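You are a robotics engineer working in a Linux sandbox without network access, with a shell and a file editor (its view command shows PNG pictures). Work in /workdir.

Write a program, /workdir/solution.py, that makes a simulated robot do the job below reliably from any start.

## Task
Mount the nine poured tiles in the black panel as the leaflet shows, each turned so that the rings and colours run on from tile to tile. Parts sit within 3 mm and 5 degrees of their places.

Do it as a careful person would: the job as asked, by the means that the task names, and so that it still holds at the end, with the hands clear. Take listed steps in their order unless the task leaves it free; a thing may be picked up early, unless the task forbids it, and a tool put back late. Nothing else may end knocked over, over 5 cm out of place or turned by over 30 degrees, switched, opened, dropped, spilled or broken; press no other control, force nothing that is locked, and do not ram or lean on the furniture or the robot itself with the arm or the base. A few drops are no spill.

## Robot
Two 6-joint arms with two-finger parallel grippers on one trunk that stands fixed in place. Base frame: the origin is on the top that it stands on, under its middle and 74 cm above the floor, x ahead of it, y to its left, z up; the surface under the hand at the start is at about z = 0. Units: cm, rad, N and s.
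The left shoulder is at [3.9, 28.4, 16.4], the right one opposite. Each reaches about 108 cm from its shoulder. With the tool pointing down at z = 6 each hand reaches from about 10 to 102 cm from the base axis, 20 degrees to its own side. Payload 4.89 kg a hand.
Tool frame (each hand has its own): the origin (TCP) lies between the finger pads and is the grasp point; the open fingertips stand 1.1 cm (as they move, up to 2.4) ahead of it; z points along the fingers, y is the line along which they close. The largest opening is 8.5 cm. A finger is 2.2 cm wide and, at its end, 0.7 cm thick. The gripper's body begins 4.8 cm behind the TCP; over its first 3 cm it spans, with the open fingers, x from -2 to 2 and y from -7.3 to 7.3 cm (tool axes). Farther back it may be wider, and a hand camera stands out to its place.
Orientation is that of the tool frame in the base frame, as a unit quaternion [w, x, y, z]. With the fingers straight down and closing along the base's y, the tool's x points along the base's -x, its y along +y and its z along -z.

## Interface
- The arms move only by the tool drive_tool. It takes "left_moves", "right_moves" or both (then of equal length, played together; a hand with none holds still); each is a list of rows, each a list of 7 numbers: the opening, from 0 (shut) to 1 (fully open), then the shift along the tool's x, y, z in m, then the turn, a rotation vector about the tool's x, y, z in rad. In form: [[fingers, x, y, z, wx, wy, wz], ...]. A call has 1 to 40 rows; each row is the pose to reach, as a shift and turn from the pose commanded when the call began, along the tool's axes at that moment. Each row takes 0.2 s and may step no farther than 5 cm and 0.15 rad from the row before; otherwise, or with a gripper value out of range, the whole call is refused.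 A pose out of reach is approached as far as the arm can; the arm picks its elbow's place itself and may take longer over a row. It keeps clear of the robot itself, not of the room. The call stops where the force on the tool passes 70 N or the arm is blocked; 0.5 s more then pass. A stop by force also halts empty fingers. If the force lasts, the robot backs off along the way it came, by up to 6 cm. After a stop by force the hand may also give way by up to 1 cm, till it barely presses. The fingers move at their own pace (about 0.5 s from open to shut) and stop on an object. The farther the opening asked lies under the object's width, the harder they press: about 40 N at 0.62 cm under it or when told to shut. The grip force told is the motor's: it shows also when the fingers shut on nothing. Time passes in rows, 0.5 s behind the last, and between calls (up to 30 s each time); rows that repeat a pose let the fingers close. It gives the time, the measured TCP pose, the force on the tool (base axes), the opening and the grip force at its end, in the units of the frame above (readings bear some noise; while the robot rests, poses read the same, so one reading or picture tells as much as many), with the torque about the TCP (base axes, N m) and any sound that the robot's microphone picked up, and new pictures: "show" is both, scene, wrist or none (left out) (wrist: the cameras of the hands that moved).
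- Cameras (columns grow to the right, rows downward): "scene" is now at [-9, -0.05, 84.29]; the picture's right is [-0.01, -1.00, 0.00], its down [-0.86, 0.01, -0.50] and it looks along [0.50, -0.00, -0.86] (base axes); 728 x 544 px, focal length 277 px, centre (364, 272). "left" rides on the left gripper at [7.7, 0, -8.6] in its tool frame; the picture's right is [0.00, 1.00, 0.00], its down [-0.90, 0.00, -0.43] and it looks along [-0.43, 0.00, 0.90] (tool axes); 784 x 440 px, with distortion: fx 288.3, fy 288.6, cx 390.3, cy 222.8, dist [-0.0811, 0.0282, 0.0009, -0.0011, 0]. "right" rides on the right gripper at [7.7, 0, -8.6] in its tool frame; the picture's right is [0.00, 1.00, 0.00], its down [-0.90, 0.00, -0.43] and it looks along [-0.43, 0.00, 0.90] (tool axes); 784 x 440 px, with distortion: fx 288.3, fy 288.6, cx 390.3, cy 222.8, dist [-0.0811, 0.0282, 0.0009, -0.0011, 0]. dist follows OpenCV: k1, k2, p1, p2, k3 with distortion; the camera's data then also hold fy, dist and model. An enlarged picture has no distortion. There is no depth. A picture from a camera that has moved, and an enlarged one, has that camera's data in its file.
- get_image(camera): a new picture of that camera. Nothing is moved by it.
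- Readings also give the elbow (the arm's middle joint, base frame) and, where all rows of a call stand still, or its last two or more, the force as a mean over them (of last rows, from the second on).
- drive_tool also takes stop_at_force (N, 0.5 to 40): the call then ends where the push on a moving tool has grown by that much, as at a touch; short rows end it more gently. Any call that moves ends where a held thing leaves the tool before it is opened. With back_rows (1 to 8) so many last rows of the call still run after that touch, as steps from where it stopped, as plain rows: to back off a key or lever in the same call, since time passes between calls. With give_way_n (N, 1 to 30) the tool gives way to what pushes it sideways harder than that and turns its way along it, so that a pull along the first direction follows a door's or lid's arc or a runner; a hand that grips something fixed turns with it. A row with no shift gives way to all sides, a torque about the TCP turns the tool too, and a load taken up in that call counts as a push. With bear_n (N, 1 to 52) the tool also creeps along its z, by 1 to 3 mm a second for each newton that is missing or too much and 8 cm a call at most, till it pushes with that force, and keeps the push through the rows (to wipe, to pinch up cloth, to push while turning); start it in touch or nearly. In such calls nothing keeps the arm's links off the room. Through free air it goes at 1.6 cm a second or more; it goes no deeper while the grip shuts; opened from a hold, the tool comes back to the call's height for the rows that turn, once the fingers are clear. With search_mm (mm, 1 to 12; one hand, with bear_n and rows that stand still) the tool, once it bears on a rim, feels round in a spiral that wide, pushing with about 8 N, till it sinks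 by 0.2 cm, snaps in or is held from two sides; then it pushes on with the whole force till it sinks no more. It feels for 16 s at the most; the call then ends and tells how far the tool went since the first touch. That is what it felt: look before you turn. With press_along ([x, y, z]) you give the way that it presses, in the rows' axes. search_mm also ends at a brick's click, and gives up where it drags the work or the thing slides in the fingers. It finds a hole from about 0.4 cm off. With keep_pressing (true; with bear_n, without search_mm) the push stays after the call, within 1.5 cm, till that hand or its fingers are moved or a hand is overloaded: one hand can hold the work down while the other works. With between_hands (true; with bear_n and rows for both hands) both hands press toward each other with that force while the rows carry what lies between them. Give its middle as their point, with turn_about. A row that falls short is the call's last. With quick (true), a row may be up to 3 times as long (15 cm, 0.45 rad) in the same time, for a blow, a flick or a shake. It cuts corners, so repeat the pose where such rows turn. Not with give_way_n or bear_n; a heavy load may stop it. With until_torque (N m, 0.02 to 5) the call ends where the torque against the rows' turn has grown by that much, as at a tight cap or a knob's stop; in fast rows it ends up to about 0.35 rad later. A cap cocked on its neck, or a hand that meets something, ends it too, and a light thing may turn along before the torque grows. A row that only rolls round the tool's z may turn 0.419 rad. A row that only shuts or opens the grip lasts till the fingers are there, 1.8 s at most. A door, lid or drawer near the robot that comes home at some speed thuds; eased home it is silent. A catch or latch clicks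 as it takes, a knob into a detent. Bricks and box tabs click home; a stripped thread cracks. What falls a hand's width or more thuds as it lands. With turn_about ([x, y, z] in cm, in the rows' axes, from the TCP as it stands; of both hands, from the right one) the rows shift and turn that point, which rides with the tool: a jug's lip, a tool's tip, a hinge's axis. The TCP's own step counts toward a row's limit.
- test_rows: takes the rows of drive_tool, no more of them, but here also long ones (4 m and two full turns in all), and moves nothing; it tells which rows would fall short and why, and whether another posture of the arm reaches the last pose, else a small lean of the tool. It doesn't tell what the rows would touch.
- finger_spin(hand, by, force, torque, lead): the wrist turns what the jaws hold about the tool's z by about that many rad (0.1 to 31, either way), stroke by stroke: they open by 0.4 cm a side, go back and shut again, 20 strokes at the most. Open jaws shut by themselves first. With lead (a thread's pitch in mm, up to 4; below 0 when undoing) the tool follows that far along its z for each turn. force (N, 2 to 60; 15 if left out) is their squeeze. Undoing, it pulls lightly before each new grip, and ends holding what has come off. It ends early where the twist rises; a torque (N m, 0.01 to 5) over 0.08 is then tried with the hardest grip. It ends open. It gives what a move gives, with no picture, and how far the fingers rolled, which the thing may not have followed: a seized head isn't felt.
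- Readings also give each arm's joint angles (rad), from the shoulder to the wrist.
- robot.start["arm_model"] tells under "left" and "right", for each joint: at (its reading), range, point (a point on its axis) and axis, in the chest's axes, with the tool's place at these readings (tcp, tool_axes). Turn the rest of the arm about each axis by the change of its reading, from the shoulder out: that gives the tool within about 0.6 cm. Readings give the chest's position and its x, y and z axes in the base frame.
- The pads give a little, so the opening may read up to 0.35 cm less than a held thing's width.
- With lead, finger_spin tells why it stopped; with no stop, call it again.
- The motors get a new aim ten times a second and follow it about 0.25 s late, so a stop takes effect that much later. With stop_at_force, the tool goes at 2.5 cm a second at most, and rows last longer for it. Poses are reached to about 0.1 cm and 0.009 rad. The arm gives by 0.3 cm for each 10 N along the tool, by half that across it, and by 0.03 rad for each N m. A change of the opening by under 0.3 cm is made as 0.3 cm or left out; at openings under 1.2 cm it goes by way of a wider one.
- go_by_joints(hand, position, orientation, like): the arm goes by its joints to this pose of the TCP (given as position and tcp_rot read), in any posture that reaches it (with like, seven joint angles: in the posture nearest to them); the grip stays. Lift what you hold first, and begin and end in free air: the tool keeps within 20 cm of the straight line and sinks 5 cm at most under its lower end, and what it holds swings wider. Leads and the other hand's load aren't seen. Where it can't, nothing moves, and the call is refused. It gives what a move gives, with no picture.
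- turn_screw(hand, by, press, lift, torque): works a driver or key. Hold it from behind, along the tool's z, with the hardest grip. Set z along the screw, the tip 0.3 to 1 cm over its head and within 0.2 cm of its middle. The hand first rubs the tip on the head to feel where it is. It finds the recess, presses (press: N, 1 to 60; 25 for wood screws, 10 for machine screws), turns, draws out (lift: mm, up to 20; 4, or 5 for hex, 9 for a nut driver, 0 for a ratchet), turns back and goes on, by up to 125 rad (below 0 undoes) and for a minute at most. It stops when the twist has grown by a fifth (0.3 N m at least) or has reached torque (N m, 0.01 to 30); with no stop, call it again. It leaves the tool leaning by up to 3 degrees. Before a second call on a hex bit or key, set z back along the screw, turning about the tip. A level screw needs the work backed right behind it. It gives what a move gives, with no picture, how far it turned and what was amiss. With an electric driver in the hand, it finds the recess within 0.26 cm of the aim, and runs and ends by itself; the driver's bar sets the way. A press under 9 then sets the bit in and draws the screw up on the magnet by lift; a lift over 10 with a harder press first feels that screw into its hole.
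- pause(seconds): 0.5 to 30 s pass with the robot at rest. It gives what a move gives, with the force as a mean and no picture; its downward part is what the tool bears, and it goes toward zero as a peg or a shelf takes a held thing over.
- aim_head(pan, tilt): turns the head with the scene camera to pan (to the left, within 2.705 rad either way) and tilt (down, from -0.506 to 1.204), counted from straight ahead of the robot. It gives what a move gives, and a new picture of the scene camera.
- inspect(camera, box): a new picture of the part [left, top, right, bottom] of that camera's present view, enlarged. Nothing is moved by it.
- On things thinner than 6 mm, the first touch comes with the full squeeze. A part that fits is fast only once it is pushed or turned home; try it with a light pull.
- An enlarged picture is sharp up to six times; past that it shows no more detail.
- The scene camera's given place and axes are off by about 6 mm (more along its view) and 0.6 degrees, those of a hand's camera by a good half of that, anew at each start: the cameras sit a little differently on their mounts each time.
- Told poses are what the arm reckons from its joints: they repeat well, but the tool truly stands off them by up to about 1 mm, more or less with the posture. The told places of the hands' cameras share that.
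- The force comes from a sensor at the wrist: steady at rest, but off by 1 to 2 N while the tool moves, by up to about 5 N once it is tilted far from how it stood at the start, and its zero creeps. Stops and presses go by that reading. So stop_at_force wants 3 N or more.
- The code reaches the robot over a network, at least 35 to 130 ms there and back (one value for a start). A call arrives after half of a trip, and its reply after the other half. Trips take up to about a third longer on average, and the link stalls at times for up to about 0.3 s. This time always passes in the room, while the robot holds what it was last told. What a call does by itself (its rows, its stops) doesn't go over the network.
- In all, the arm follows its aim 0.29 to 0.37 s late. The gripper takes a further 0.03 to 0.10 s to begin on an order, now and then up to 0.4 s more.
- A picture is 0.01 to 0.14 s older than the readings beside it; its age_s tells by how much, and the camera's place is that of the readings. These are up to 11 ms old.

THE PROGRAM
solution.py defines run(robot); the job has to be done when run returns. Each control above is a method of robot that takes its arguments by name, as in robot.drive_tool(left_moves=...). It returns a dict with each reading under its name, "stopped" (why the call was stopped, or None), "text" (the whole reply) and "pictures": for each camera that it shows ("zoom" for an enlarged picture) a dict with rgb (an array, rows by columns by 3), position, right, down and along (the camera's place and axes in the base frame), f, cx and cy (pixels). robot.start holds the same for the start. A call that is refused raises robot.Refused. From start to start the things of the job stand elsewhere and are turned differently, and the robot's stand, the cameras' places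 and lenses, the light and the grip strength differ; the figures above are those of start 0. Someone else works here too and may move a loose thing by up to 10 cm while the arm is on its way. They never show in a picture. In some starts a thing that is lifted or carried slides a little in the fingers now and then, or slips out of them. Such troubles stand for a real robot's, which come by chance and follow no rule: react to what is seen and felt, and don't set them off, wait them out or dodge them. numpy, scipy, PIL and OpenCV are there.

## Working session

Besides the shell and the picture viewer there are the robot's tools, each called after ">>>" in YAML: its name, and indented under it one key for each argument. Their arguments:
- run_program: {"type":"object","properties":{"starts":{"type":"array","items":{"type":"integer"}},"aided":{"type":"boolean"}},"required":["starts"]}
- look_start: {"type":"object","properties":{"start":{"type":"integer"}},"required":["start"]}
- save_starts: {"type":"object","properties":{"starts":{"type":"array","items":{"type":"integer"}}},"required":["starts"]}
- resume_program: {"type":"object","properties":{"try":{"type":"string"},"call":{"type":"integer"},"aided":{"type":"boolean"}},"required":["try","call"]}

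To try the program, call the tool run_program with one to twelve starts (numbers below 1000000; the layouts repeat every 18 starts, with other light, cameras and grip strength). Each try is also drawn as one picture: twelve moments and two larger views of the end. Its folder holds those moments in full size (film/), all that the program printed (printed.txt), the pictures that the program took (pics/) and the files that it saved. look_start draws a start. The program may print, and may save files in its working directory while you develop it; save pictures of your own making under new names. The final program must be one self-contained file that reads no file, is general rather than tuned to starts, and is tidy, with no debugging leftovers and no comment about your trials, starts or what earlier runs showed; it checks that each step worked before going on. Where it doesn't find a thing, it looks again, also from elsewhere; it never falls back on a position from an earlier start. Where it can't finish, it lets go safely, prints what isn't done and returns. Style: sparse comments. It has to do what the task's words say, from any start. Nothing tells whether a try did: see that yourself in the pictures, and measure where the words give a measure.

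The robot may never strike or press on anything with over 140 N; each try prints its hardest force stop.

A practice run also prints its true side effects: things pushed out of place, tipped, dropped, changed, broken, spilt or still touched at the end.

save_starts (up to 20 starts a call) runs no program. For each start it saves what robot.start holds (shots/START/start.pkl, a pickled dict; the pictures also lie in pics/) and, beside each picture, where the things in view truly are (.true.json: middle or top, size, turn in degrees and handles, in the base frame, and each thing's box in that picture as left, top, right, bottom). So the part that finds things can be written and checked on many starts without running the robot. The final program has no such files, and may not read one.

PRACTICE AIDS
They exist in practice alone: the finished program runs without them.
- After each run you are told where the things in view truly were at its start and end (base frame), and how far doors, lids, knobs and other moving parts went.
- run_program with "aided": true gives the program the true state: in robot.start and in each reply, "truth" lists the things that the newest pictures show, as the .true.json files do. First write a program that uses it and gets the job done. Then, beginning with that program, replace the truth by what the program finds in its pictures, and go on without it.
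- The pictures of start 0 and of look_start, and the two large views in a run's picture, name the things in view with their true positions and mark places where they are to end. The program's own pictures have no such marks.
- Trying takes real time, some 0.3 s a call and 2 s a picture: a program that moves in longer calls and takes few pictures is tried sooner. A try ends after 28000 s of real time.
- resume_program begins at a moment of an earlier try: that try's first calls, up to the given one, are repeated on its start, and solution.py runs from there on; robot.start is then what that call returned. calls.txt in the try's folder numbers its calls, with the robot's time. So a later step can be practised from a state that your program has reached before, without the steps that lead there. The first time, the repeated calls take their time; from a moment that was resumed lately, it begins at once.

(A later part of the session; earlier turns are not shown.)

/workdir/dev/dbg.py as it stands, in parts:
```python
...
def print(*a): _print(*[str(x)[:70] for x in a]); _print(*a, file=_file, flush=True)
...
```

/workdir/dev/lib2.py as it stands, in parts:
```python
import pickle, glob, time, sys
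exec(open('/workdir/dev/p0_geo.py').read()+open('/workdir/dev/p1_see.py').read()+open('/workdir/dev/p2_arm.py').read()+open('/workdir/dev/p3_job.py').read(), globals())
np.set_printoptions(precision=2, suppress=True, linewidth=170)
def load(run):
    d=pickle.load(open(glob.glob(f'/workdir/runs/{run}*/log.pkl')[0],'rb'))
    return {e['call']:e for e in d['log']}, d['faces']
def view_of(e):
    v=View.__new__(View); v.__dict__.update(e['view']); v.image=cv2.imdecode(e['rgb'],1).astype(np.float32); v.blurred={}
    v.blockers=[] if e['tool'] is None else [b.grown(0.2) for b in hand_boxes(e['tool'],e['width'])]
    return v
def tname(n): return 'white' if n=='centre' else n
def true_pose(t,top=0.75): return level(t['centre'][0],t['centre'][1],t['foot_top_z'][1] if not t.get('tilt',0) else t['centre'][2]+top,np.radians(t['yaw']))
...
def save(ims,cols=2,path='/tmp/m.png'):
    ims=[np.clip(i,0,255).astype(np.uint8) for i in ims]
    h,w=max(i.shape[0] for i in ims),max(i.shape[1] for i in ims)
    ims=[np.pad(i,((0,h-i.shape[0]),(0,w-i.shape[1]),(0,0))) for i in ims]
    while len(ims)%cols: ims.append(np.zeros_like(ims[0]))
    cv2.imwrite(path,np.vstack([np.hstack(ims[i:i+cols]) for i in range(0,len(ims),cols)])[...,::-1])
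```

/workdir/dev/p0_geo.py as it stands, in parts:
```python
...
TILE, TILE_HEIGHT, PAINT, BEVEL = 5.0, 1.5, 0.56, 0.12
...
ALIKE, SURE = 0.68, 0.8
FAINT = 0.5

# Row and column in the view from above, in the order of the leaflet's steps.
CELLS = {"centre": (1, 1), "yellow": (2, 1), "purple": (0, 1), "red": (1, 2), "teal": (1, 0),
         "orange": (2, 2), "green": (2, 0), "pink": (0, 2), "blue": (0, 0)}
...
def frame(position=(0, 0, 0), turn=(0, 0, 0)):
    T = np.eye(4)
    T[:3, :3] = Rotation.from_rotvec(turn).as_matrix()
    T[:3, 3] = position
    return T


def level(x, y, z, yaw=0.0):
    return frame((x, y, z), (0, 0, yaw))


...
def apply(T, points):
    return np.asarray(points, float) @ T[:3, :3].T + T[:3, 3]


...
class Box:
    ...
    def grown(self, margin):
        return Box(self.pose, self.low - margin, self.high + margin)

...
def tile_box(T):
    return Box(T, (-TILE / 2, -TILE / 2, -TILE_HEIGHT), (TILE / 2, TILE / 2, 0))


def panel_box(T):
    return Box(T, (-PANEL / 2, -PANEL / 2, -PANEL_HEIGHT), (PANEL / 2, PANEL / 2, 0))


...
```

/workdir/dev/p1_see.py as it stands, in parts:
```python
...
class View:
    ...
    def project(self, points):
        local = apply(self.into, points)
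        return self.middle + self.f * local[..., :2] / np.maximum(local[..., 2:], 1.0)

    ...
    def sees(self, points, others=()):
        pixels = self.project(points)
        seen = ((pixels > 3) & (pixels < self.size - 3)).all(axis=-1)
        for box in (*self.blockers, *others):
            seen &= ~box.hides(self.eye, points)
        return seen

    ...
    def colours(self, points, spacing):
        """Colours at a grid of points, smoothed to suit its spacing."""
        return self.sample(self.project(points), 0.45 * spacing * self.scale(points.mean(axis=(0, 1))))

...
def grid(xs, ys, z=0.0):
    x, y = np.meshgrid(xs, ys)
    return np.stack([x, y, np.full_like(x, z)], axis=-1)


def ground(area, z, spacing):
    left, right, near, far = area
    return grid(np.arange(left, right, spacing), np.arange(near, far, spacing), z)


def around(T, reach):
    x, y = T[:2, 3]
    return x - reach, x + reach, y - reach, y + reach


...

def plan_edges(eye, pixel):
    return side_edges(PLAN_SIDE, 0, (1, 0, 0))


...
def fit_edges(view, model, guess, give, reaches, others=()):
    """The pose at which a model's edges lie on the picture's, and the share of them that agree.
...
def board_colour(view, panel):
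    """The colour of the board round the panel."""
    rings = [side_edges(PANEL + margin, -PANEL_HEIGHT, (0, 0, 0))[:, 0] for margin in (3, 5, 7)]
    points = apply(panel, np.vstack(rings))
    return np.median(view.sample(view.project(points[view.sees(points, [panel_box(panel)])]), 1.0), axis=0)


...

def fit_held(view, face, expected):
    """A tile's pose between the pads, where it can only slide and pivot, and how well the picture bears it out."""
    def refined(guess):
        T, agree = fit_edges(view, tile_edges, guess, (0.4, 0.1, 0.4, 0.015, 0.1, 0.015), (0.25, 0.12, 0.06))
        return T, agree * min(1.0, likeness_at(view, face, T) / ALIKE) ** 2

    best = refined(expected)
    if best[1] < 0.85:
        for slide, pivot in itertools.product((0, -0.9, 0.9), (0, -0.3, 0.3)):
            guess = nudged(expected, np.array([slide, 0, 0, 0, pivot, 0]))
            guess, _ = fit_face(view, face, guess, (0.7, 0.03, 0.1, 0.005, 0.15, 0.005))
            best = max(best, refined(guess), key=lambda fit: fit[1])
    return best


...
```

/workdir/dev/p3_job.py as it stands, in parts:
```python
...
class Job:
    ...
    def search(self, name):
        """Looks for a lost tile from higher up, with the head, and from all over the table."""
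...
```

>>> run_program:
  starts: [200,201,202,203]
  aided: true

```text
start 200: the program crashed; ended at 1750 s after 800 calls; force stops 0; side effects: none; picture: runs/021_start200/film.png
truly, at the start (base frame, cm): mounting panel middle [27.1, 4.0, 1.5], turned -90.0 degrees; blue poured tile middle [15.0, 27.3, 1.4], turned 143.0 degrees; purple poured tile middle [36.7, -25.0, 1.4], turned -155.0 degrees; pink poured tile middle [24.0, 28.6, 1.4], turned -66.0 degrees; teal poured tile middle [41.8, -12.6, 1.4], turned 159.0 degrees; white poured tile middle [5.7, -13.1, 0.8], turned -164.0 degrees; red poured tile middle [42.4, 22.8, 1.4], turned 179.0 degrees; green poured tile middle [21.7, -24.7, 1.4], turned 2.0 degrees; yellow poured tile middle [28.6, 21.0, 1.4], turned 93.0 degrees; orange poured tile middle [42.7, 2.3, 1.4], turned 30.0 degrees; leaflet middle [57.8, 4.0, 13.3], turned -90.0 degrees; tile work board middle [30.3, 4.0, 0.3], turned -90.0 degrees
truly, at the end (base frame, cm): mounting panel middle [27.1, 4.0, 1.5], turned -90.0 degrees; blue poured tile middle [15.0, 27.3, 1.4], turned 143.0 degrees; purple poured tile middle [33.5, 4.0, 2.6], turned -90.0 degrees; pink poured tile middle [24.0, 28.6, 1.4], turned -66.0 degrees; teal poured tile middle [27.1, 10.3, 2.6], turned -90.0 degrees; white poured tile middle [27.1, 4.0, 2.6], turned -90.0 degrees; red poured tile middle [27.1, -2.4, 2.6], turned -90.0 degrees; green poured tile middle [43.6, 5.5, 1.4], turned -170.0 degrees; yellow poured tile middle [20.8, 4.0, 2.6], turned -90.0 degrees; orange poured tile middle [20.7, -2.5, 2.6], turned -90.0 degrees; tile work board middle [30.3, 4.0, 0.3], turned -90.0 degrees; leaflet middle [57.8, 4.0, 13.3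], turned -90.0 degrees
truly, parts that move: teal mailer lid turns from 90 (shut) to 0 (open) degrees: -0 at the start, -0 to -0 on the way, -0 at the end; teal mailer left lid wing turns from 90 (shut) to 0 (open) degrees: 0 at the start, 0 to 0 on the way, 0 at the end; teal mailer front wall turns from 90 (shut) to 0 (open) degrees: 0 at the start, 0 to 0 on the way, 0 at the end; teal mailer left front ear turns from 90 (shut) to 0 (open) degrees: -0 at the start, -0 to -0 on the way, -0 at the end; teal mailer left inner wall turns from 90 (shut) to 0 (open) degrees: 0 at the start, 0 to 0 on the way, 0 at the end; teal mailer tuck flap turns from 90 (shut) to 0 (open) degrees: -0 at the start, -0 to -0 on the way, -0 at the end; teal mailer right lid wing turns from 90 (shut) to 0 (open) degrees: 0 at the start, 0 to 0 on the way, 0 at the end; teal mailer back wall turns from 90 (shut) to 0 (open) degrees: -0 at the start, -0 to -0 on the way, -0 at the end
provoked drop
provoked drop
provoked drop
provoked drop
provoked drop
provoked drop
provoked drop
the green tile is not to be seen
the green tile is not to be seen
the green tile is not to be seen
the green tile is not to be seen
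the green tile is not to be seen
the green tile is not to be seen
the green tile is not to be seen
Traceback (most recent call last):
  File "solution.py", line 1232, in run
    try: _run(_Robot(robot))
         ~~~~^^^^^^^^^^^^^^^
  File "solution.py", line 1155, in run
    job.mount(name)
    ~~~~~~~~~^^^^^^
  File "solution.py", line 1140, in mount
    self.pick(name)
    ~~~~~~~~~^^^^^^
  File "solution.py", line 1016, in pick
    if arm.move([grasp.pose], step=0.1, stop_at_force=6):
       ~~~~~~~~^^^^^^^^^^^^^^^^^^^^^^^^^^^^^^^^^^^^^^^^^
  File "solution.py", line 693, in move
    self.reading = self.robot.drive_tool(**{self.name + "_moves": rows + rows[-1:]}, show="none", **options)
                   ~~~~~~~~~~~~~~~~~~~~~^^^^^^^^^^^^^^^^^^^^^^^^^^^^^^^^^^^^^^^^^^^^^^^^^^^^^^^^^^^^^^^^^^^^
  File "solution.py", line 1188, in call
    if CLOCK[1] > LIMIT: raise RuntimeError('too many calls')
                         ^^^^^^^^^^^^^^^^^^^^^^^^^^^^^^^^^^^^
RuntimeError: too many calls

start 201: the program crashed; ended at 1828 s after 800 calls; force stops 0; side effects: none; picture: runs/021_start201/film.png
truly, at the start (base frame, cm): mounting panel middle [32.1, -1.0, 1.5], turned -90.0 degrees; blue poured tile middle [16.3, 12.9, 1.1], turned -93.0 degrees; purple poured tile middle [49.0, -8.6, 1.4], turned -8.0 degrees; pink poured tile middle [35.5, 31.3, 1.4], turned -161.0 degrees; teal poured tile middle [47.3, 2.5, 1.4], turned -165.0 degrees; white poured tile middle [24.3, -22.5, 1.4], turned -84.0 degrees; red poured tile middle [42.0, 20.3, 1.4], turned 14.0 degrees; green poured tile middle [27.9, -31.8, 1.4], turned -11.0 degrees; yellow poured tile middle [31.7, 20.5, 1.4], turned 168.0 degrees; orange poured tile middle [37.7, -23.1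, 1.4], turned -115.0 degrees; leaflet middle [62.8, -1.0, 13.3], turned -90.0 degrees; tile work board middle [35.3, -1.0, 0.3], turned -90.0 degrees
truly, at the end (base frame, cm): mounting panel middle [32.1, -1.0, 1.5], turned -90.0 degrees; blue poured tile middle [16.3, 12.9, 1.1], turned -93.0 degrees; purple poured tile middle [38.5, -1.1, 2.6], turned -91.0 degrees; pink poured tile middle [26.9, 6.1, 4.1], turned 129.0 degrees; teal poured tile middle [32.1, 5.3, 2.6], turned -90.0 degrees; white poured tile middle [32.1, -1.0, 2.6], turned -90.0 degrees; red poured tile middle [32.1, -7.5, 2.6], turned -90.0 degrees; green poured tile middle [25.6, 5.4, 2.6], turned -90.0 degrees; yellow poured tile middle [25.7, -1.0, 2.6], turned -90.0 degrees; orange poured tile middle [14.5, -10.1, 0.8], turned -54.0 degrees; tile work board middle [35.3, -1.0, 0.3], turned -90.0 degrees; leaflet middle [62.8, -1.0, 13.3], turned -90.0 degrees
truly, parts that move: teal mailer tuck flap turns from 90 (shut) to 0 (open) degrees: -0 at the start, -0 to -0 on the way, -0 at the end; teal mailer left lid wing turns from 90 (shut) to 0 (open) degrees: 0 at the start, 0 to 0 on the way, 0 at the end; teal mailer lid turns from 90 (shut) to 0 (open) degrees: -0 at the start, -0 to -0 on the way, -0 at the end; teal mailer right lid wing turns from 90 (shut) to 0 (open) degrees: 0 at the start, 0 to 0 on the way, 0 at the end; teal mailer back wall turns from 90 (shut) to 0 (open) degrees: -0 at the start, -0 to -0 on the way, -0 at the end; teal mailer right back ear turns from 90 (shut) to 0 (open) degrees: 0 at the start, 0 to 0 on the way, 0 at the end; teal mailer left inner wall turns from 90 (shut) to 0 (open) degrees: 0 at the start, 0 to 0 on the way, 0 at the end;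 teal mailer left wall top turns from 90 (shut) to 0 (open) degrees: 0 at the start, 0 to 0 on the way, 0 at the end
provoked drop
provoked drop
provoked drop
provoked drop
the left arm did not arrive: stopped in row 2 (left hand): the held th
the red tile is in its place already
provoked drop
provoked drop
the orange tile is not to be seen
the orange tile is not to be seen
the orange tile is not to be seen
the orange tile is not to be seen
the orange tile is not to be seen
the orange tile is not to be seen
the orange tile is not to be seen
provoked drop
Traceback (most recent call last):
  File "solution.py", line 1232, in run
    try: _run(_Robot(robot))
         ~~~~^^^^^^^^^^^^^^^
  File "solution.py", line 1155, in run
    job.mount(name)
    ~~~~~~~~~^^^^^^
  File "solution.py", line 1141, in mount
    self.place(name)
    ~~~~~~~~~~^^^^^^
  File "solution.py", line 1253, in _drop_place
    arm.move([arm.pose] * 2)
    ~~~~~~~~^^^^^^^^^^^^^^^^
  File "solution.py", line 693, in move
    self.reading = self.robot.drive_tool(**{self.name + "_moves": rows + rows[-1:]}, show="none", **options)
                   ~~~~~~~~~~~~~~~~~~~~~^^^^^^^^^^^^^^^^^^^^^^^^^^^^^^^^^^^^^^^^^^^^^^^^^^^^^^^^^^^^^^^^^^^^
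  File "solution.py", line 1188, in call
    if CLOCK[1] > LIMIT: raise RuntimeError('too many calls')
                         ^^^^^^^^^^^^^^^^^^^^^^^^^^^^^^^^^^^^
RuntimeError: too many calls

start 202: the program crashed; ended at 1946 s after 800 calls; force stops 0; side effects: tile is still touched; picture: runs/021_start202/film.png
truly, at the start (base frame, cm): mounting panel middle [35.1, -1.8, 1.5], turned -9.0 degrees; blue poured tile middle [11.4, 11.2, 0.8], turned -26.0 degrees; purple poured tile middle [33.3, -30.8, 1.4], turned -93.0 degrees; pink poured tile middle [37.0, 30.2, 1.4], turned 72.0 degrees; teal poured tile middle [40.3, -21.3, 1.4], turned 169.0 degrees; white poured tile middle [15.0, -15.5, 1.1], turned 157.0 degrees; red poured tile middle [41.1, 18.6, 1.4], turned 139.0 degrees; green poured tile middle [17.9, -30.3, 1.4], turned -2.0 degrees; yellow poured tile middle [33.0, 17.8, 1.4], turned 84.0 degrees; orange poured tile middle [32.4, -18.4, 1.4], turned -86.0 degrees; leaflet middle [63.1, -0.9, 13.3], turned -89.0 degrees
truly, at the end (base frame, cm): mounting panel middle [35.1, -1.8, 1.5], turned -9.0 degrees; blue poured tile middle [11.4, 11.2, 0.8], turned -26.0 degrees; purple poured tile middle [41.4, -2.8, 2.6], turned -99.0 degrees; pink poured tile middle [37.0, 30.2, 1.4], turned 72.0 degrees; teal poured tile middle [38.0, -15.9, 2.3], turned -153.0 degrees; white poured tile middle [35.2, -1.9, 2.6], turned -99.0 degrees; red poured tile middle [34.1, -8.2, 2.6], turned -99.0 degrees; green poured tile middle [29.9, 5.7, 6.1], turned -100.0 degrees; yellow poured tile middle [28.8, -0.8, 2.6], turned -99.0 degrees; orange poured tile middle [27.8, -7.1, 2.6], turned -99.0 degrees; tile work board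 middle [33.7, -1.3, 0.3], turned -88.0 degrees; leaflet middle [63.1, -0.9, 13.3], turned -89.0 degrees
truly, parts that move: teal mailer tuck flap turns from 90 (shut) to 0 (open) degrees: -0 at the start, -0 to -0 on the way, -0 at the end; teal mailer left lid wing turns from 90 (shut) to 0 (open) degrees: 0 at the start, 0 to 0 on the way, 0 at the end; teal mailer lid turns from 90 (shut) to 0 (open) degrees: -0 at the start, -0 to -0 on the way, -0 at the end; teal mailer left back ear turns from 90 (shut) to 0 (open) degrees: 0 at the start, 0 to 0 on the way, 0 at the end; teal mailer right lid wing turns from 90 (shut) to 0 (open) degrees: 0 at the start, 0 to 0 on the way, 0 at the end; teal mailer back wall turns from 90 (shut) to 0 (open) degrees: -0 at the start, -0 to -0 on the way, -0 at the end; teal mailer right back ear turns from 90 (shut) to 0 (open) degrees: 0 at the start, 0 to 0 on the way, 0 at the end; teal mailer left inner wall turns from 90 (shut) to 0 (open) degrees: 0 at the start, 0 to 0 on the way, 0 at the end
provoked drop
the fingers did not close on the sides of the yellow tile
provoked drop
provoked drop
provoked drop
provoked drop
the teal tile is not to be seen
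the teal tile is not to be seen
the teal tile is not to be seen
the teal tile is not to be seen
the teal tile is not to be seen
the teal tile is not to be seen
the teal tile is not to be seen
provoked drop
provoked drop
Traceback (most recent call last):
  File "solution.py", line 1232, in run
    try: _run(_Robot(robot))
         ~~~~^^^^^^^^^^^^^^^
  File "solution.py", line 1155, in run
    job.mount(name)
    ~~~~~~~~~^^^^^^
  File "solution.py", line 1141, in mount
    self.place(name)
    ~~~~~~~~~~^^^^^^
  File "solution.py", line 1257, in _drop_place
    _place(self, name)
    ~~~~~~^^^^^^^^^^^^
  File "solution.py", line 1063, in place
    self.line_up(name, goal)
    ~~~~~~~~~~~~^^^^^^^^^^^^
  File "solution.py", line 1046, in line_up
    view = self.hand_view(NEAR_VIEW)
  File "solution.py", line 1204, in g
    r = f(self, *a, **k); hook(self, r, *a, **k); return r
  File "solution.py", line 784, in hand_view
    picture = self.robot.inspect(camera=arm.name, box=box)["pictures"]["zoom"]
              ~~~~~~~~~~~~~~~~~~^^^^^^^^^^^^^^^^^^^^^^^^^^
  File "solution.py", line 1188, in call
    if CLOCK[1] > LIMIT: raise RuntimeError('too many calls')
                         ^^^^^^^^^^^^^^^^^^^^^^^^^^^^^^^^^^^^
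RuntimeError: too many calls

start 203: the program crashed; ended at 1724 s after 800 calls; force stops 0; side effects: none; picture: runs/021_start203/film.png
truly, at the start (base frame, cm): mounting panel middle [32.0, 9.0, 1.5], turned -90.0 degrees; blue poured tile middle [25.4, 32.4, 1.4], turned -3.0 degrees; purple poured tile middle [36.5, -22.3, 1.4], turned -25.0 degrees; pink poured tile middle [36.4, 36.8, 1.4], turned 69.0 degrees; teal poured tile middle [47.7, 13.1, 1.4], turned -86.0 degrees; white poured tile middle [19.0, -7.0, 1.4], turned 116.0 degrees; red poured tile middle [41.4, 28.2, 1.4], turned -163.0 degrees; green poured tile middle [21.7, -15.2, 1.4], turned -74.0 degrees; yellow poured tile middle [27.9, 24.6, 1.4], turned 34.0 degrees; orange poured tile middle [41.2, -10.9, 1.4], turned -137.0 degrees; leaflet middle [63.1, 8.0, 13.3], turned -89.0 degrees; tile work board middle [35.3, 9.0, 0.3], turned -90.0 degrees
truly, at the end (base frame, cm): mounting panel middle [32.0, 9.0, 1.5], turned -90.0 degrees; blue poured tile middle [25.4, 32.4, 1.4], turned -3.0 degrees; purple poured tile middle [38.4, 9.0, 2.6], turned -90.0 degrees; pink poured tile middle [17.7, 12.8, 1.2], turned -16.0 degrees; teal poured tile middle [32.0, 15.5, 2.6], turned -90.0 degrees; white poured tile middle [32.0, 9.0, 2.6], turned -89.0 degrees; red poured tile middle [32.1, 2.6, 2.6], turned -90.0 degrees; green poured tile middle [48.6, 2.6, 1.4], turned -83.0 degrees; yellow poured tile middle [25.7, 9.0, 2.6], turned -90.0 degrees; orange poured tile middle [25.7, 2.6, 2.6], turned -90.0 degrees; tile work board middle [35.3, 9.0, 0.3], turned -90.0 degrees; leaflet middle [63.1, 8.0, 13.3], turned -89.0 degrees
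truly, parts that move: teal mailer tuck flap turns from 90 (shut) to 0 (open) degrees: -0 at the start, -0 to -0 on the way, -0 at the end; teal mailer left lid wing turns from 90 (shut) to 0 (open) degrees: 0 at the start, 0 to 0 on the way, 0 at the end; teal mailer lid turns from 90 (shut) to 0 (open) degrees: -0 at the start, -0 to -0 on the way, -0 at the end; teal mailer right back ear turns from 90 (shut) to 0 (open) degrees: 0 at the start, 0 to 0 on the way, 0 at the end; teal mailer back wall turns from 90 (shut) to 0 (open) degrees: -0 at the start, -0 to -0 on the way, -0 at the end; teal mailer left inner wall turns from 90 (shut) to 0 (open) degrees: 0 at the start, 0 to 0 on the way, 0 at the end; teal mailer left outer wall turns from 90 (shut) to 0 (open) degrees: -0 at the start, -0 to -0 on the way, -0 at the end; teal mailer left front ear turns from 90 (shut) to 0 (open) degrees: -0 at the start, -0 to -0 on the way, -0 at the end
provoked drop
provoked drop
provoked drop
provoked drop
the left arm did not arrive: stopped in row 4 (left hand): the held th
provoked drop
provoked drop
the green tile is not to be seen
the green tile is not to be seen
the green tile is not to be seen
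the green tile is not to be seen
the green tile is not to be seen
the green tile is not to be seen
the green tile is not to be seen
provoked drop
Traceback (most recent call last):
  File "solution.py", line 1232, in run
    try: _run(_Robot(robot))
         ~~~~^^^^^^^^^^^^^^^
  File "solution.py", line 1155, in run
    job.mount(name)
    ~~~~~~~~~^^^^^^
  File "solution.py", line 1140, in mount
    self.pick(name)
    ~~~~~~~~~^^^^^^
  File "solution.py", line 1013, in pick
    grasp = self.approach(name)
  File "solution.py", line 1000, in approach
    self.arm.go(way)
    ~~~~~~~~~~~^^^^^
  File "solution.py", line 701, in go
    stopped = self.move(poses, step)
  File "solution.py", line 693, in move
    self.reading = self.robot.drive_tool(**{self.name + "_moves": rows + rows[-1:]}, show="none", **options)
                   ~~~~~~~~~~~~~~~~~~~~~^^^^^^^^^^^^^^^^^^^^^^^^^^^^^^^^^^^^^^^^^^^^^^^^^^^^^^^^^^^^^^^^^^^^
  File "solution.py", line 1188, in call
    if CLOCK[1] > LIMIT: raise RuntimeError('too many calls')
                         ^^^^^^^^^^^^^^^^^^^^^^^^^^^^^^^^^^^^
RuntimeError: too many calls
```

```bash
cd /workdir/dev; grep -h DROPPED ../runs/021_*/debug.txt | cut -c1-100; cat > t25.py <<'E'
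from lib2 import *
import re
ims=[]
for run,n in (('021_start200','green'),('021_start201','orange'),('021_start202','teal'),('021_start203','green')):
    c=int(re.search(r'#(\d+)\] DROPPED '+n,open(f'/workdir/runs/{run}/debug.txt').read())[1])
    L,F=load(run); c=min(k for k in L if k>c); e=L[c]; v=view_of(e); t=e['truth'][tname(n)]; print(c,t)
    x,y=v.project(np.array(t['centre'])).astype(int); im=np.pad(v.image,((150,150),(150,150),(0,0)))
    ims.append(cv2.resize(im[y+30:y+270,x+10:x+290],None,fx=1.5,fy=1.5))
save(ims)
E
python3 t25.py | cut -c1-260
```

```text
[   88 #40] DROPPED centre [ 2.59 -1.29] [25.8, 1.4, 3.1] [2.3, 3.8] tilt 0
[  146 #76] DROPPED yellow [ -1.46 -12.74] [13.4, 7.7, 1.9] [0.0, 3.7] tilt 29
[  212 #113] DROPPED purple [ 8.33 10.56] [39.5, -3.1, 2.4] [0.6, 4.3] tilt 21
[  267 #149] DROPPED red [-5.06 12.17] [41.2, 7.2, 1.4] [0.6, 2.1] tilt 0
[  326 #185] DROPPED teal [ 8.02 10.32] [36.8, -6.1, 3.1] [2.3, 3.8] tilt 0
[  383 #221] DROPPED orange [-10.44  11.93] [40.9, 14.6, 1.4] [0.6, 2.1] tilt 0
[  436 #257] DROPPED green [-0.28 10.79] [43.6, 5.5, 1.4] [0.6, 2.1] tilt 180
[   88 #40] DROPPED centre [ 3.3  -9.16] [23.4, -4.9, 3.1] [2.3, 3.8] tilt 0
[  143 #76] DROPPED yellow [-6.4   5.75] [37.5, 6.5, 3.1] [2.3, 3.8] tilt 0
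[  200 #112] DROPPED purple [ 0.07 11.85] [47.2, -2.4, 2.1] [0.6, 3.7] tilt 19
[  253 #148] DROPPED red [-5.63  4.22] [36.8, 5.7, 3.0] [1.9, 4.2] tilt 9
[  313 #184] DROPPED teal [-9.5  -2.26] [29.2, 5.7, 3.1] [2.3, 3.8] tilt 0
[  366 #220] DROPPED orange [  7.58 -12.15] [14.5, -10.1, 0.8] [0.0, 1.5] tilt 180
[ 1776 #766] DROPPED green [-6.84  5.63] [38.2, 5.7, 3.0] [1.8, 4.1] tilt 7
[   86 #39] DROPPED centre [12.08 -9.69] [23.2, -13.2, 2.3] [0.6, 4.0] tilt 24
[  172 #88] DROPPED yellow [ -1.76 -12.24] [21.6, 2.4, 1.4] [0.6, 2.1] tilt 0
[  286 #145] DROPPED purple [11.1  10.83] [42.5, -15.7, 2.3] [0.6, 4.0] tilt 24
[  345 #181] DROPPED red [ 3.38 12.49] [48.3, -7.2, 1.4] [0.6, 2.1] tilt 0
[  403 #217] DROPPED teal [9.89 1.99] [35.3, -14.4, 4.1] [0.5, 7.6] tilt 86
[ 1838 #743] DROPPED orange [-11.97  -4.04] [32.8, 12.5, 1.4] [0.6, 2.1] tilt 0
[ 1922 #787] DROPPED green [-3.03 -9.06] [24.0, 3.8, 2.5] [0.6, 4.3] tilt 29
[   88 #39] DROPPED centre [-8.69 -8.01] [24.5, 16.6, 3.1] [2.3, 3.8] tilt 0
[  143 #75] DROPPED yellow [7.07 7.3 ] [39.3, 1.9, 3.1] [2.3, 3.8] tilt 0
[  201 #111] DROPPED purple [-0.17 -3.39] [28.5, 9.3, 4.1] [3.3, 4.8] tilt 0
[  255 #147] DROPPED red [-4.21 10.77] [45.4, 11.4, 2.9] [2.1, 3.6] tilt 0
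[  356 #216] DROPPED orange [3.34 8.7 ] [40.5, 5.1, 3.7] [2.3, 5.1] tilt 15
[  408 #252] DROPPED green [ 7.04 11.22] [48.6, 2.6, 1.4] [0.6, 2.1] tilt 180
[ 1719 #797] DROPPED pink [ -3.91 -12.95] [17.7, 12.8, 1.2] [0.0, 2.5] tilt 9
259 {'name': 'green poured tile', 'centre': [43.6, 5.5, 1.4], 'size': [5.0, 5.0, 1.5], 'yaw': -170.0, 'tilt': 180, 'foot_top_z': [0.6, 2.1]}
222 {'name': 'orange poured tile', 'centre': [14.5, -10.1, 0.8], 'size': [5.0, 5.0, 1.5], 'yaw': -54.0, 'tilt': 180, 'foot_top_z': [0.0, 1.5]}
219 {'name': 'teal poured tile', 'centre': [35.2, -14.4, 4.1], 'size': [5.0, 5.0, 1.5], 'yaw': -92.0, 'tilt': 86, 'foot_top_z': [0.5, 7.6]}
254 {'name': 'green poured tile', 'centre': [48.6, 2.6, 1.4], 'size': [5.0, 5.0, 1.5], 'yaw': -83.0, 'tilt': 180, 'foot_top_z': [0.6, 2.1]}
```

View /tmp/m.png

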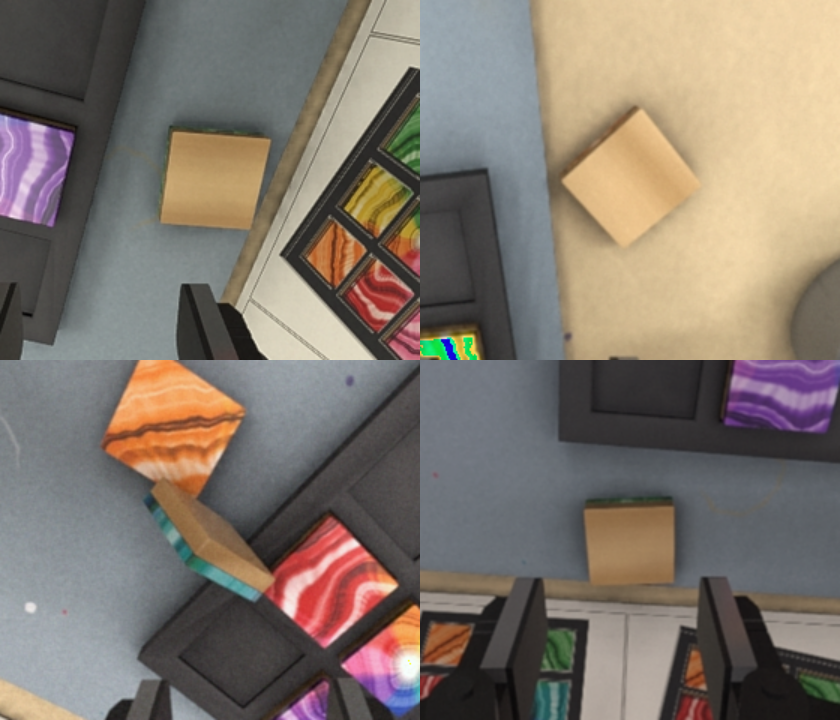

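```bash
cd /workdir/dev; cat > t26.py <<'E'
from lib2 import *
np.set_printoptions(precision=2)
for run,n in (('021_start200','green'),('021_start201','orange'),('021_start202','teal'),('021_start203','green')):
    L,F=load(run); board=None; k=0
    for c,e in L.items():
        if e['tool'] is None:
            if board is None:
                t=L[max(L)]['truth']['mounting']; board=board_colour(view_of(e),level(*t['centre'][:2],2.3,np.radians(t['yaw'])))
            continue
        t=e['truth'].get(n)
        if not t or t['tilt']<120: continue
        v=view_of(e); p=np.array([*t['centre'][:2],t['centre'][2]+.75])
        if not v.sees(p[None])[0]: continue
        col=v.colours(grid(np.arange(-1,1,.2)+p[0],np.arange(-1,1,.2)+p[1],p[2]),.2).mean((0,1)); r=np.log(col/board)
        tab=v.colours(grid(np.arange(9,11,.2),np.arange(-19,-17,.2),0),.2).mean((0,1)); q=np.log(tab/board)
        k+=1
        if k<4: print(run,c,t['tilt'],'wood',r-r.mean(),'%.2f'%r.mean(),'table',q-q.mean() if v.sees(np.array([[10,-18,0.]]))[0] else '')
    print({m:np.round((lambda r:r-r.mean())(np.log(f.mean((0,1))/board)),2).tolist() for m,f in F.items() if m in('yellow','orange')})
E
python3 t26.py
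```

```text
021_start200 259 180 wood [ 0.3   0.04 -0.34] 0.10 table [ 0.21  0.03 -0.24]
021_start200 278 180 wood [ 0.31  0.05 -0.35] -0.06 table 
021_start200 281 180 wood [ 0.3   0.04 -0.35] 0.14 table [ 0.21  0.03 -0.24]
{'yellow': [0.4699999988079071, 0.2199999988079071, -0.6899999976158142], 'orange': [0.5899999737739563, 0.0, -0.5899999737739563]}
021_start201 222 180 wood [ 0.32  0.04 -0.37] 0.18 table [ 0.23  0.03 -0.26]
021_start201 238 180 wood [ 0.31  0.04 -0.35] 0.24 table [ 0.23  0.03 -0.26]
021_start201 241 180 wood [ 0.32  0.04 -0.36] 0.20 table 
{'yellow': [0.4699999988079071, 0.2199999988079071, -0.6899999976158142], 'orange': [0.6000000238418579, 0.0, -0.6000000238418579]}
021_start202 745 164 wood [ 0.34  0.04 -0.38] -0.04 table 
021_start202 757 164 wood [ 0.34  0.04 -0.38] 0.10 table 
021_start202 760 164 wood [ 0.34  0.05 -0.38] 0.15 table 
{'yellow': [0.4699999988079071, 0.23000000417232513, -0.699999988079071], 'orange': [0.6000000238418579, 0.009999999776482582, -0.6100000143051147]}
021_start203 254 180 wood [ 0.31  0.04 -0.35] 0.02 table 
021_start203 269 180 wood [ 0.3   0.03 -0.33] 0.21 table 
021_start203 272 180 wood [ 0.3   0.03 -0.33] 0.19 table 
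{'yellow': [0.46000000834465027, 0.2199999988079071, -0.6800000071525574], 'orange': [0.5899999737739563, -0.009999999776482582, -0.5799999833106995]}
```

```bash
cd /workdir/dev; python3 - <<'E'
s=open('p0_geo.py').read()
s=s.replace("FAINT = 0.5\n","FAINT = 0.5\n# The tint of a tile's bare wood against the board, as logarithms.\nWOOD = (0.31, 0.04, -0.35)\n")
s=s.replace('''def panel_box(T):''','''def top_of(T):
    """The frame of a tile's uppermost side: its face, its back or a flank."""
    middle = T @ level(0, 0, -TILE_HEIGHT / 2)
    sides = [middle @ frame(turn=(0, k * np.pi / 2, 0)) @ level(0, 0, (TILE if k % 2 else TILE_HEIGHT) / 2)
             for k in range(4)]
    return max(sides, key=lambda side: side[2, 2])


def panel_box(T):''')
open('p0_geo.py','w').write(s)
s=open('p1_see.py').read()
s=s.replace('''def plan_edges(''','''def block_edges(eye, pixel):
    """A tile's outer edges, whichever way it lies."""
    half, middle = np.array([TILE, TILE, TILE_HEIGHT]) / 2 - BEVEL / 3, np.array([0, 0, -TILE_HEIGHT / 2])
    pieces = []
    for axis, signs in itertools.product(range(3), itertools.product((-1, 1), repeat=2)):
        outward = np.insert(signs, axis, 0)
        centre = middle + outward * half
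        if (outward * (eye - centre)).max() > 0:
            cuts = centre + np.outer(np.linspace(-0.9, 0.9, int(3 * half[axis]) + 1) * half[axis], np.eye(3)[axis])
            pieces += [(a, b, np.zeros(3)) for a, b in zip(cuts, cuts[1:])]
    return np.array(pieces)


def plan_edges(''')
s=s.replace('''def fit_held(''','''def woodiness(colours, board):
    tint = np.log((colours + 1) / board)
    return np.exp(-((tint - tint.mean(axis=-1, keepdims=True) - WOOD) ** 2).sum(axis=-1) / 0.04)


def search_blocks(view, board, area, z, depth, others):
    """The few level poses at height z where a wooden rectangle, a tile wide, stands out on all four sides."""
    spacing = 0.2
    points, steps = ground(area, z, spacing), np.arange(-16, 17) * spacing
    colours = view.colours(points, spacing)
    light, wood = np.log(colours + 10), (woodiness(colours, board) * view.sees(points, others)).astype(np.float32)
    best, best_angle = np.zeros(wood.shape), np.zeros(wood.shape)
    for angle in np.radians(np.arange(0, 180, 6)):
        x, y, _ = np.moveaxis(apply(level(0, 0, 0, -angle), grid(steps, steps)), 2, 0)
        short, long = np.abs(x) < depth / 2, np.abs(y) < TILE / 2
        score = cv2.filter2D(wood, -1, (short & long) / (short & long).sum())
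        for beyond, beside in ((x - depth / 2, long), (-x - depth / 2, long), (y - TILE / 2, short), (-y - TILE / 2, short)):
            outer, inner = (beside & (np.abs(beyond - offset) < 0.25) for offset in (0.25, -0.25))
            contrast = np.linalg.norm(cv2.filter2D(light, -1, outer / outer.sum() - inner / inner.sum()), axis=2)
            score *= np.sqrt(contrast / (contrast + 0.1))
        best_angle[score > best] = angle
        best = np.maximum(best, score)
    peaks = np.argwhere((best == cv2.dilate(best, np.ones((7, 7)))) & (best > 0.03))
    return [level(*points[tuple(at)], best_angle[tuple(at)]) for at in sorted(peaks, key=lambda at: -best[tuple(at)])[:3]]


def find_overturned(view, board, area, others):
    """The pose of a tile that lies on its face or stands on a flank, and how well the picture bears it out."""
    fits = []
    for z, quarters in ((2.0, 2), (4.0, 2), (5.6, 1)):
        depth, height = (TILE, TILE_HEIGHT) if quarters == 2 else (TILE_HEIGHT, TILE)
        for top in search_blocks(view, board, area, z, depth, others):
            guess = top @ frame((0, 0, -height / 2), (0, quarters * np.pi / 2, 0)) @ level(0, 0, TILE_HEIGHT / 2)
            for lean in (0.01, 0.2):
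                T, agree = fit_edges(view, block_edges, guess, (0.4, 0.4, 0.4, lean, lean, 0.1),
                                     (0.5, 0.3, 0.15, 0.1), others)
                fits.append((T, agree - lean / 2))
    return max(fits, key=lambda fit: fit[1], default=(None, 0.0))


def fit_held(''')
open('p1_see.py','w').write(s)
E
cat > t27.py <<'E'
from lib2 import *
import multiprocessing as mp
def one(a):
    run,n,stride=a
    L,F=load(run); board=None; out=[]; k=0
    for c,e in L.items():
        if e['tool'] is None:
            if board is None:
                t=L[max(L)]['truth']['mounting']; board=board_colour(view_of(e),level(*t['centre'][:2],2.3,np.radians(t['yaw'])))
            continue
        if e['width']<5.3 or c<30 or c>c1: continue
        k+=1
        if k%stride: continue
        v=view_of(e); t=e['truth'].get(n); reach=18 if e['tool'][2,3]>15 else 11
        oth=[tile_box(true_pose(u)).grown(.3) for m,u in e['truth'].items() if 'poured' in u['name'] and u['tilt']<60]
        t0=time.time(); T,s=find_overturned(v,board,around(e['tool'],reach),oth)
        vis=t and t['tilt']>60 and v.sees(np.array([t['centre']]))[0] and np.abs(np.subtract(t['centre'][:2],e['tool'][:2,3])).max()<reach-2
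        d=None if T is None or not t else apply(T,(0,0,-.75))-t['centre']
        if vis or s>.3: out.append('%s %d z%.0f vis %s score %.2f %s tilt %s/%s  %.1fs'%(run[-3:],c,e['tool'][2,3],bool(vis),s,d,T is not None and round(np.degrees(np.arccos(T[2,2]))),t and t['tilt'],time.time()-t0))
    return out
c1=320
if __name__=='__main__':
    with mp.Pool(2) as p:
        for o in p.map(one,[('021_start200','green',1),('021_start201','orange',1),('021_start202','teal',1),('021_start203','green',1)]): print('\n'.join(o))
E
OMP_NUM_THREADS=1 python3 t27.py
```

```text
200 45 z8 vis False score 0.36 [ 3.47 28.64  1.82] tilt 90/0  2.8s
200 62 z8 vis False score 0.80 [ 4.84 28.92  1.9 ] tilt 180/0  2.8s
200 65 z8 vis False score 0.54 [ 6.6  45.79  1.23] tilt 92/0  3.1s
200 81 z8 vis False score 0.38 [-12.82  29.52   3.13] tilt 180/0  3.2s
200 99 z8 vis False score 0.85 [ 0.29 28.88  1.41] tilt 180/0  2.9s
200 118 z8 vis False score 0.77 [20.41 26.52  2.01] tilt 173/0  2.8s
200 135 z8 vis False score 0.84 [ 0.59 28.66  1.52] tilt 179/0  2.7s
200 138 z8 vis False score 0.90 [26.15 52.21  2.2 ] tilt 143/0  2.9s
200 154 z8 vis False score 0.80 [20.77 27.92  0.94] tilt 178/0  3.2s
200 171 z8 vis False score 0.65 [ 3.61 25.68  1.76] tilt 180/0  2.7s
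200 174 z8 vis False score 0.41 [25.98  5.76  0.04] tilt 180/0  3.2s
200 190 z8 vis False score 0.69 [20.18 26.68  1.19] tilt 175/0  3.2s
200 207 z8 vis False score 0.70 [ 0.59 28.8   1.85] tilt 173/0  2.5s
200 210 z8 vis False score 0.56 [21.74 26.8   1.41] tilt 171/0  3.2s
200 226 z8 vis False score 0.55 [29.33 29.72  0.25] tilt 180/0  3.3s
200 243 z8 vis False score 0.48 [-1.33 23.58  1.35] tilt 72/0  2.9s
200 297 z17 vis True score 0.89 [-22.73  -7.39   1.64] tilt 180/180  4.8s
200 300 z17 vis True score 0.99 [-0.47  0.06  0.03] tilt 180/180  4.6s
200 303 z17 vis False score 0.99 [-22.87  -8.24   1.57] tilt 180/180  4.7s
200 306 z17 vis False score 0.94 [-22.41  -7.87   1.49] tilt 180/180  4.7s
201 62 z8 vis False score 0.96 [-5.56 28.56  0.7 ] tilt 180/0  2.3s
201 65 z8 vis False score 0.69 [-5.62 44.37  1.17] tilt 179/0  2.3s
201 81 z8 vis False score 0.80 [-0.18 31.13  1.75] tilt 180/0  2.6s
201 98 z8 vis False score 0.89 [-10.75  22.03   1.44] tilt 180/0  2.5s
201 101 z8 vis False score 0.85 [16.77  8.78  2.14] tilt 171/0  2.5s
201 117 z8 vis False score 0.57 [17.72 22.74  1.43] tilt 163/0  3.0s
201 134 z8 vis False score 0.49 [-5.34 20.87  2.3 ] tilt 90/0  2.6s
201 137 z8 vis False score 0.35 [ 4.35 31.99  1.95] tilt 90/0  2.8s
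201 153 z8 vis False score 0.84 [-11.84  22.41   1.81] tilt 176/0  3.2s
201 170 z8 vis False score 0.62 [-8.74 22.11  1.78] tilt 176/0  2.7s
201 173 z8 vis False score 0.57 [10.28 26.21  2.  ] tilt 90/0  3.4s
201 189 z8 vis False score 0.73 [-10.8   22.2    1.57] tilt 175/0  2.8s
201 206 z8 vis False score 0.44 [-14.82  32.79   1.77] tilt 168/0  2.7s
201 209 z8 vis False score 0.52 [-0.43 -0.71  1.41] tilt 172/0  2.7s
201 260 z17 vis False score 0.87 [11.75  9.25  1.87] tilt 180/180  4.9s
201 263 z17 vis False score 0.67 [12.42  9.09  2.77] tilt 172/180  4.8s
201 266 z17 vis True score 0.99 [12.16  8.76  2.47] tilt 180/180  4.5s
201 269 z17 vis False score 0.88 [11.81  8.73  2.43] tilt 180/180  4.9s
201 273 z17 vis False score 0.46 [ 30.45 -30.71   2.5 ] tilt 164/180  4.8s
201 301 z17 vis False score 0.75 [12.51  8.66  2.77] tilt 174/180  4.9s
201 304 z17 vis False score 0.35 [-13.53  47.69   2.33] tilt 90/180  5.0s
201 305 z17 vis False score 0.35 [-12.97  47.19   2.1 ] tilt 90/180  4.9s
202 44 z8 vis False score 0.57 [-15.33   5.46   1.89] tilt 102/0  3.0s
202 61 z8 vis False score 0.66 [-5.33 17.74  1.92] tilt 180/0  2.6s
202 64 z8 vis False score 0.64 [-7.71 39.32  1.36] tilt 163/0  2.9s
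202 74 z8 vis False score 0.51 [-1.46 40.01  1.79] tilt 179/0  1.8s
202 77 z8 vis False score 0.66 [-11.    43.55   1.66] tilt 179/0  1.7s
202 93 z8 vis False score 0.42 [-25.09  30.92  -0.24] tilt 180/0  1.9s
202 111 z8 vis False score 0.54 [-10.1   19.97   1.86] tilt 176/0  1.5s
202 121 z17 vis False score 0.69 [-5.47 -0.85  1.89] tilt 90/0  3.2s
202 124 z17 vis False score 0.73 [-10.1   19.96   1.78] tilt 174/0  2.9s
202 127 z17 vis False score 0.34 [-22.86  28.08   1.5 ] tilt 108/0  3.3s
202 130 z17 vis False score 0.49 [-24.2   30.41   1.41] tilt 180/0  4.1s
202 150 z8 vis False score 0.36 [11.04  1.43 -0.28] tilt 180/0  2.8s
202 167 z8 vis False score 0.48 [ 9.5  15.71  2.92] tilt 112/0  3.5s
202 170 z8 vis False score 0.34 [ 9.48 36.45  1.61] tilt 180/0  3.0s
202 186 z8 vis False score 0.63 [17.41 25.05  1.39] tilt 174/0  3.7s
202 203 z8 vis False score 0.90 [-5.52 17.37  1.89] tilt 179/0  2.8s
202 206 z8 vis False score 0.94 [-8.    2.55  1.31] tilt 180/0  3.1s
202 235 z17 vis False score 0.76 [-2.6  -1.84 -0.47] tilt 180/86  5.2s
202 238 z17 vis True score 0.64 [-0.25 -1.26 -1.  ] tilt 180/86  5.0s
202 241 z17 vis False score 0.60 [-3.41  3.8  -1.  ] tilt 90/86  5.1s
202 244 z17 vis True score 0.75 [-2.54 -3.26 -0.78] tilt 170/86  5.1s
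202 247 z17 vis False score 0.43 [-0.67  1.22 -0.4 ] tilt 180/86  5.1s
202 266 z17 vis False score 0.85 [-2.66 -2.34 -1.08] tilt 180/86  4.8s
202 269 z17 vis False score 0.41 [ 0.79  0.26 -0.7 ] tilt 180/86  5.1s
202 272 z17 vis False score 0.46 [18.18 29.46 -0.98] tilt 90/86  4.9s
202 275 z17 vis False score 0.35 [-28.28  15.64  -1.03] tilt 90/86  5.2s
202 278 z17 vis False score 0.62 [ 9.67 53.78 -2.78] tilt 167/86  4.5s
202 306 z17 vis False score 0.68 [-2.58 -1.94 -0.62] tilt 180/86  4.9s
202 309 z17 vis True score 0.61 [-0.3   0.44 -0.57] tilt 180/86  2.8s
202 312 z17 vis False score 0.52 [-21.13  23.65  -1.33] tilt 90/86  3.0s
202 315 z17 vis True score 0.63 [-1.1   0.64 -3.26] tilt 180/86  3.4s
202 318 z17 vis False score 0.49 [ 0.59  1.03 -0.96] tilt 90/86  5.2s
203 61 z8 vis False score 0.55 [10.45 22.43  1.66] tilt 179/0  2.9s
203 64 z8 vis False score 0.46 [ 6.48 41.4   1.46] tilt 180/0  3.1s
203 80 z8 vis False score 0.60 [12.27 22.69  2.08] tilt 160/0  3.2s
203 97 z8 vis False score 0.89 [ 5.14 24.19  1.51] tilt 179/0  3.3s
203 100 z8 vis False score 0.45 [17.99  0.82  2.12] tilt 180/0  3.2s
203 116 z10 vis False score 0.66 [ 4.05 23.21  1.63] tilt 91/0  3.0s
203 133 z8 vis False score 0.49 [ 9.67 24.22  2.22] tilt 90/0  1.6s
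203 136 z8 vis False score 0.31 [22.68 33.75  2.22] tilt 90/0  1.9s
203 152 z8 vis False score 0.61 [26.1  26.92  1.83] tilt 172/0  1.9s
203 169 z8 vis False score 0.71 [10.44 22.46  1.4 ] tilt 177/0  1.8s
203 172 z8 vis False score 0.60 [15.3  22.9   1.41] tilt 90/0  2.3s
203 185 z8 vis False score 0.78 [35.06 24.98  1.9 ] tilt 174/0  2.0s
203 202 z8 vis False score 0.78 [10.22 19.43  1.6 ] tilt 179/0  1.7s
203 205 z8 vis False score 0.64 [19.13  5.1   1.45] tilt 172/0  2.1s
203 221 z9 vis False score 0.63 [11.56 25.06  2.14] tilt 180/0  1.9s
203 238 z8 vis False score 0.75 [ 6.05 19.    1.76] tilt 176/0  1.8s
203 241 z8 vis False score 0.30 [-4.11 -0.46  1.37] tilt 90/0  1.7s
203 291 z17 vis True score 0.99 [-23.     0.25   1.64] tilt 180/180  2.9s
203 294 z17 vis True score 0.99 [-22.91  -0.27   1.58] tilt 180/180  2.9s
203 297 z17 vis False score 0.99 [-22.63  -0.05   1.63] tilt 180/180  2.7s
203 300 z17 vis False score 0.90 [-22.38   0.51   1.8 ] tilt 176/180  2.9s
203 304 z17 vis False score 0.35 [ -0.22 -17.16   1.3 ] tilt 90/180  2.7s
```

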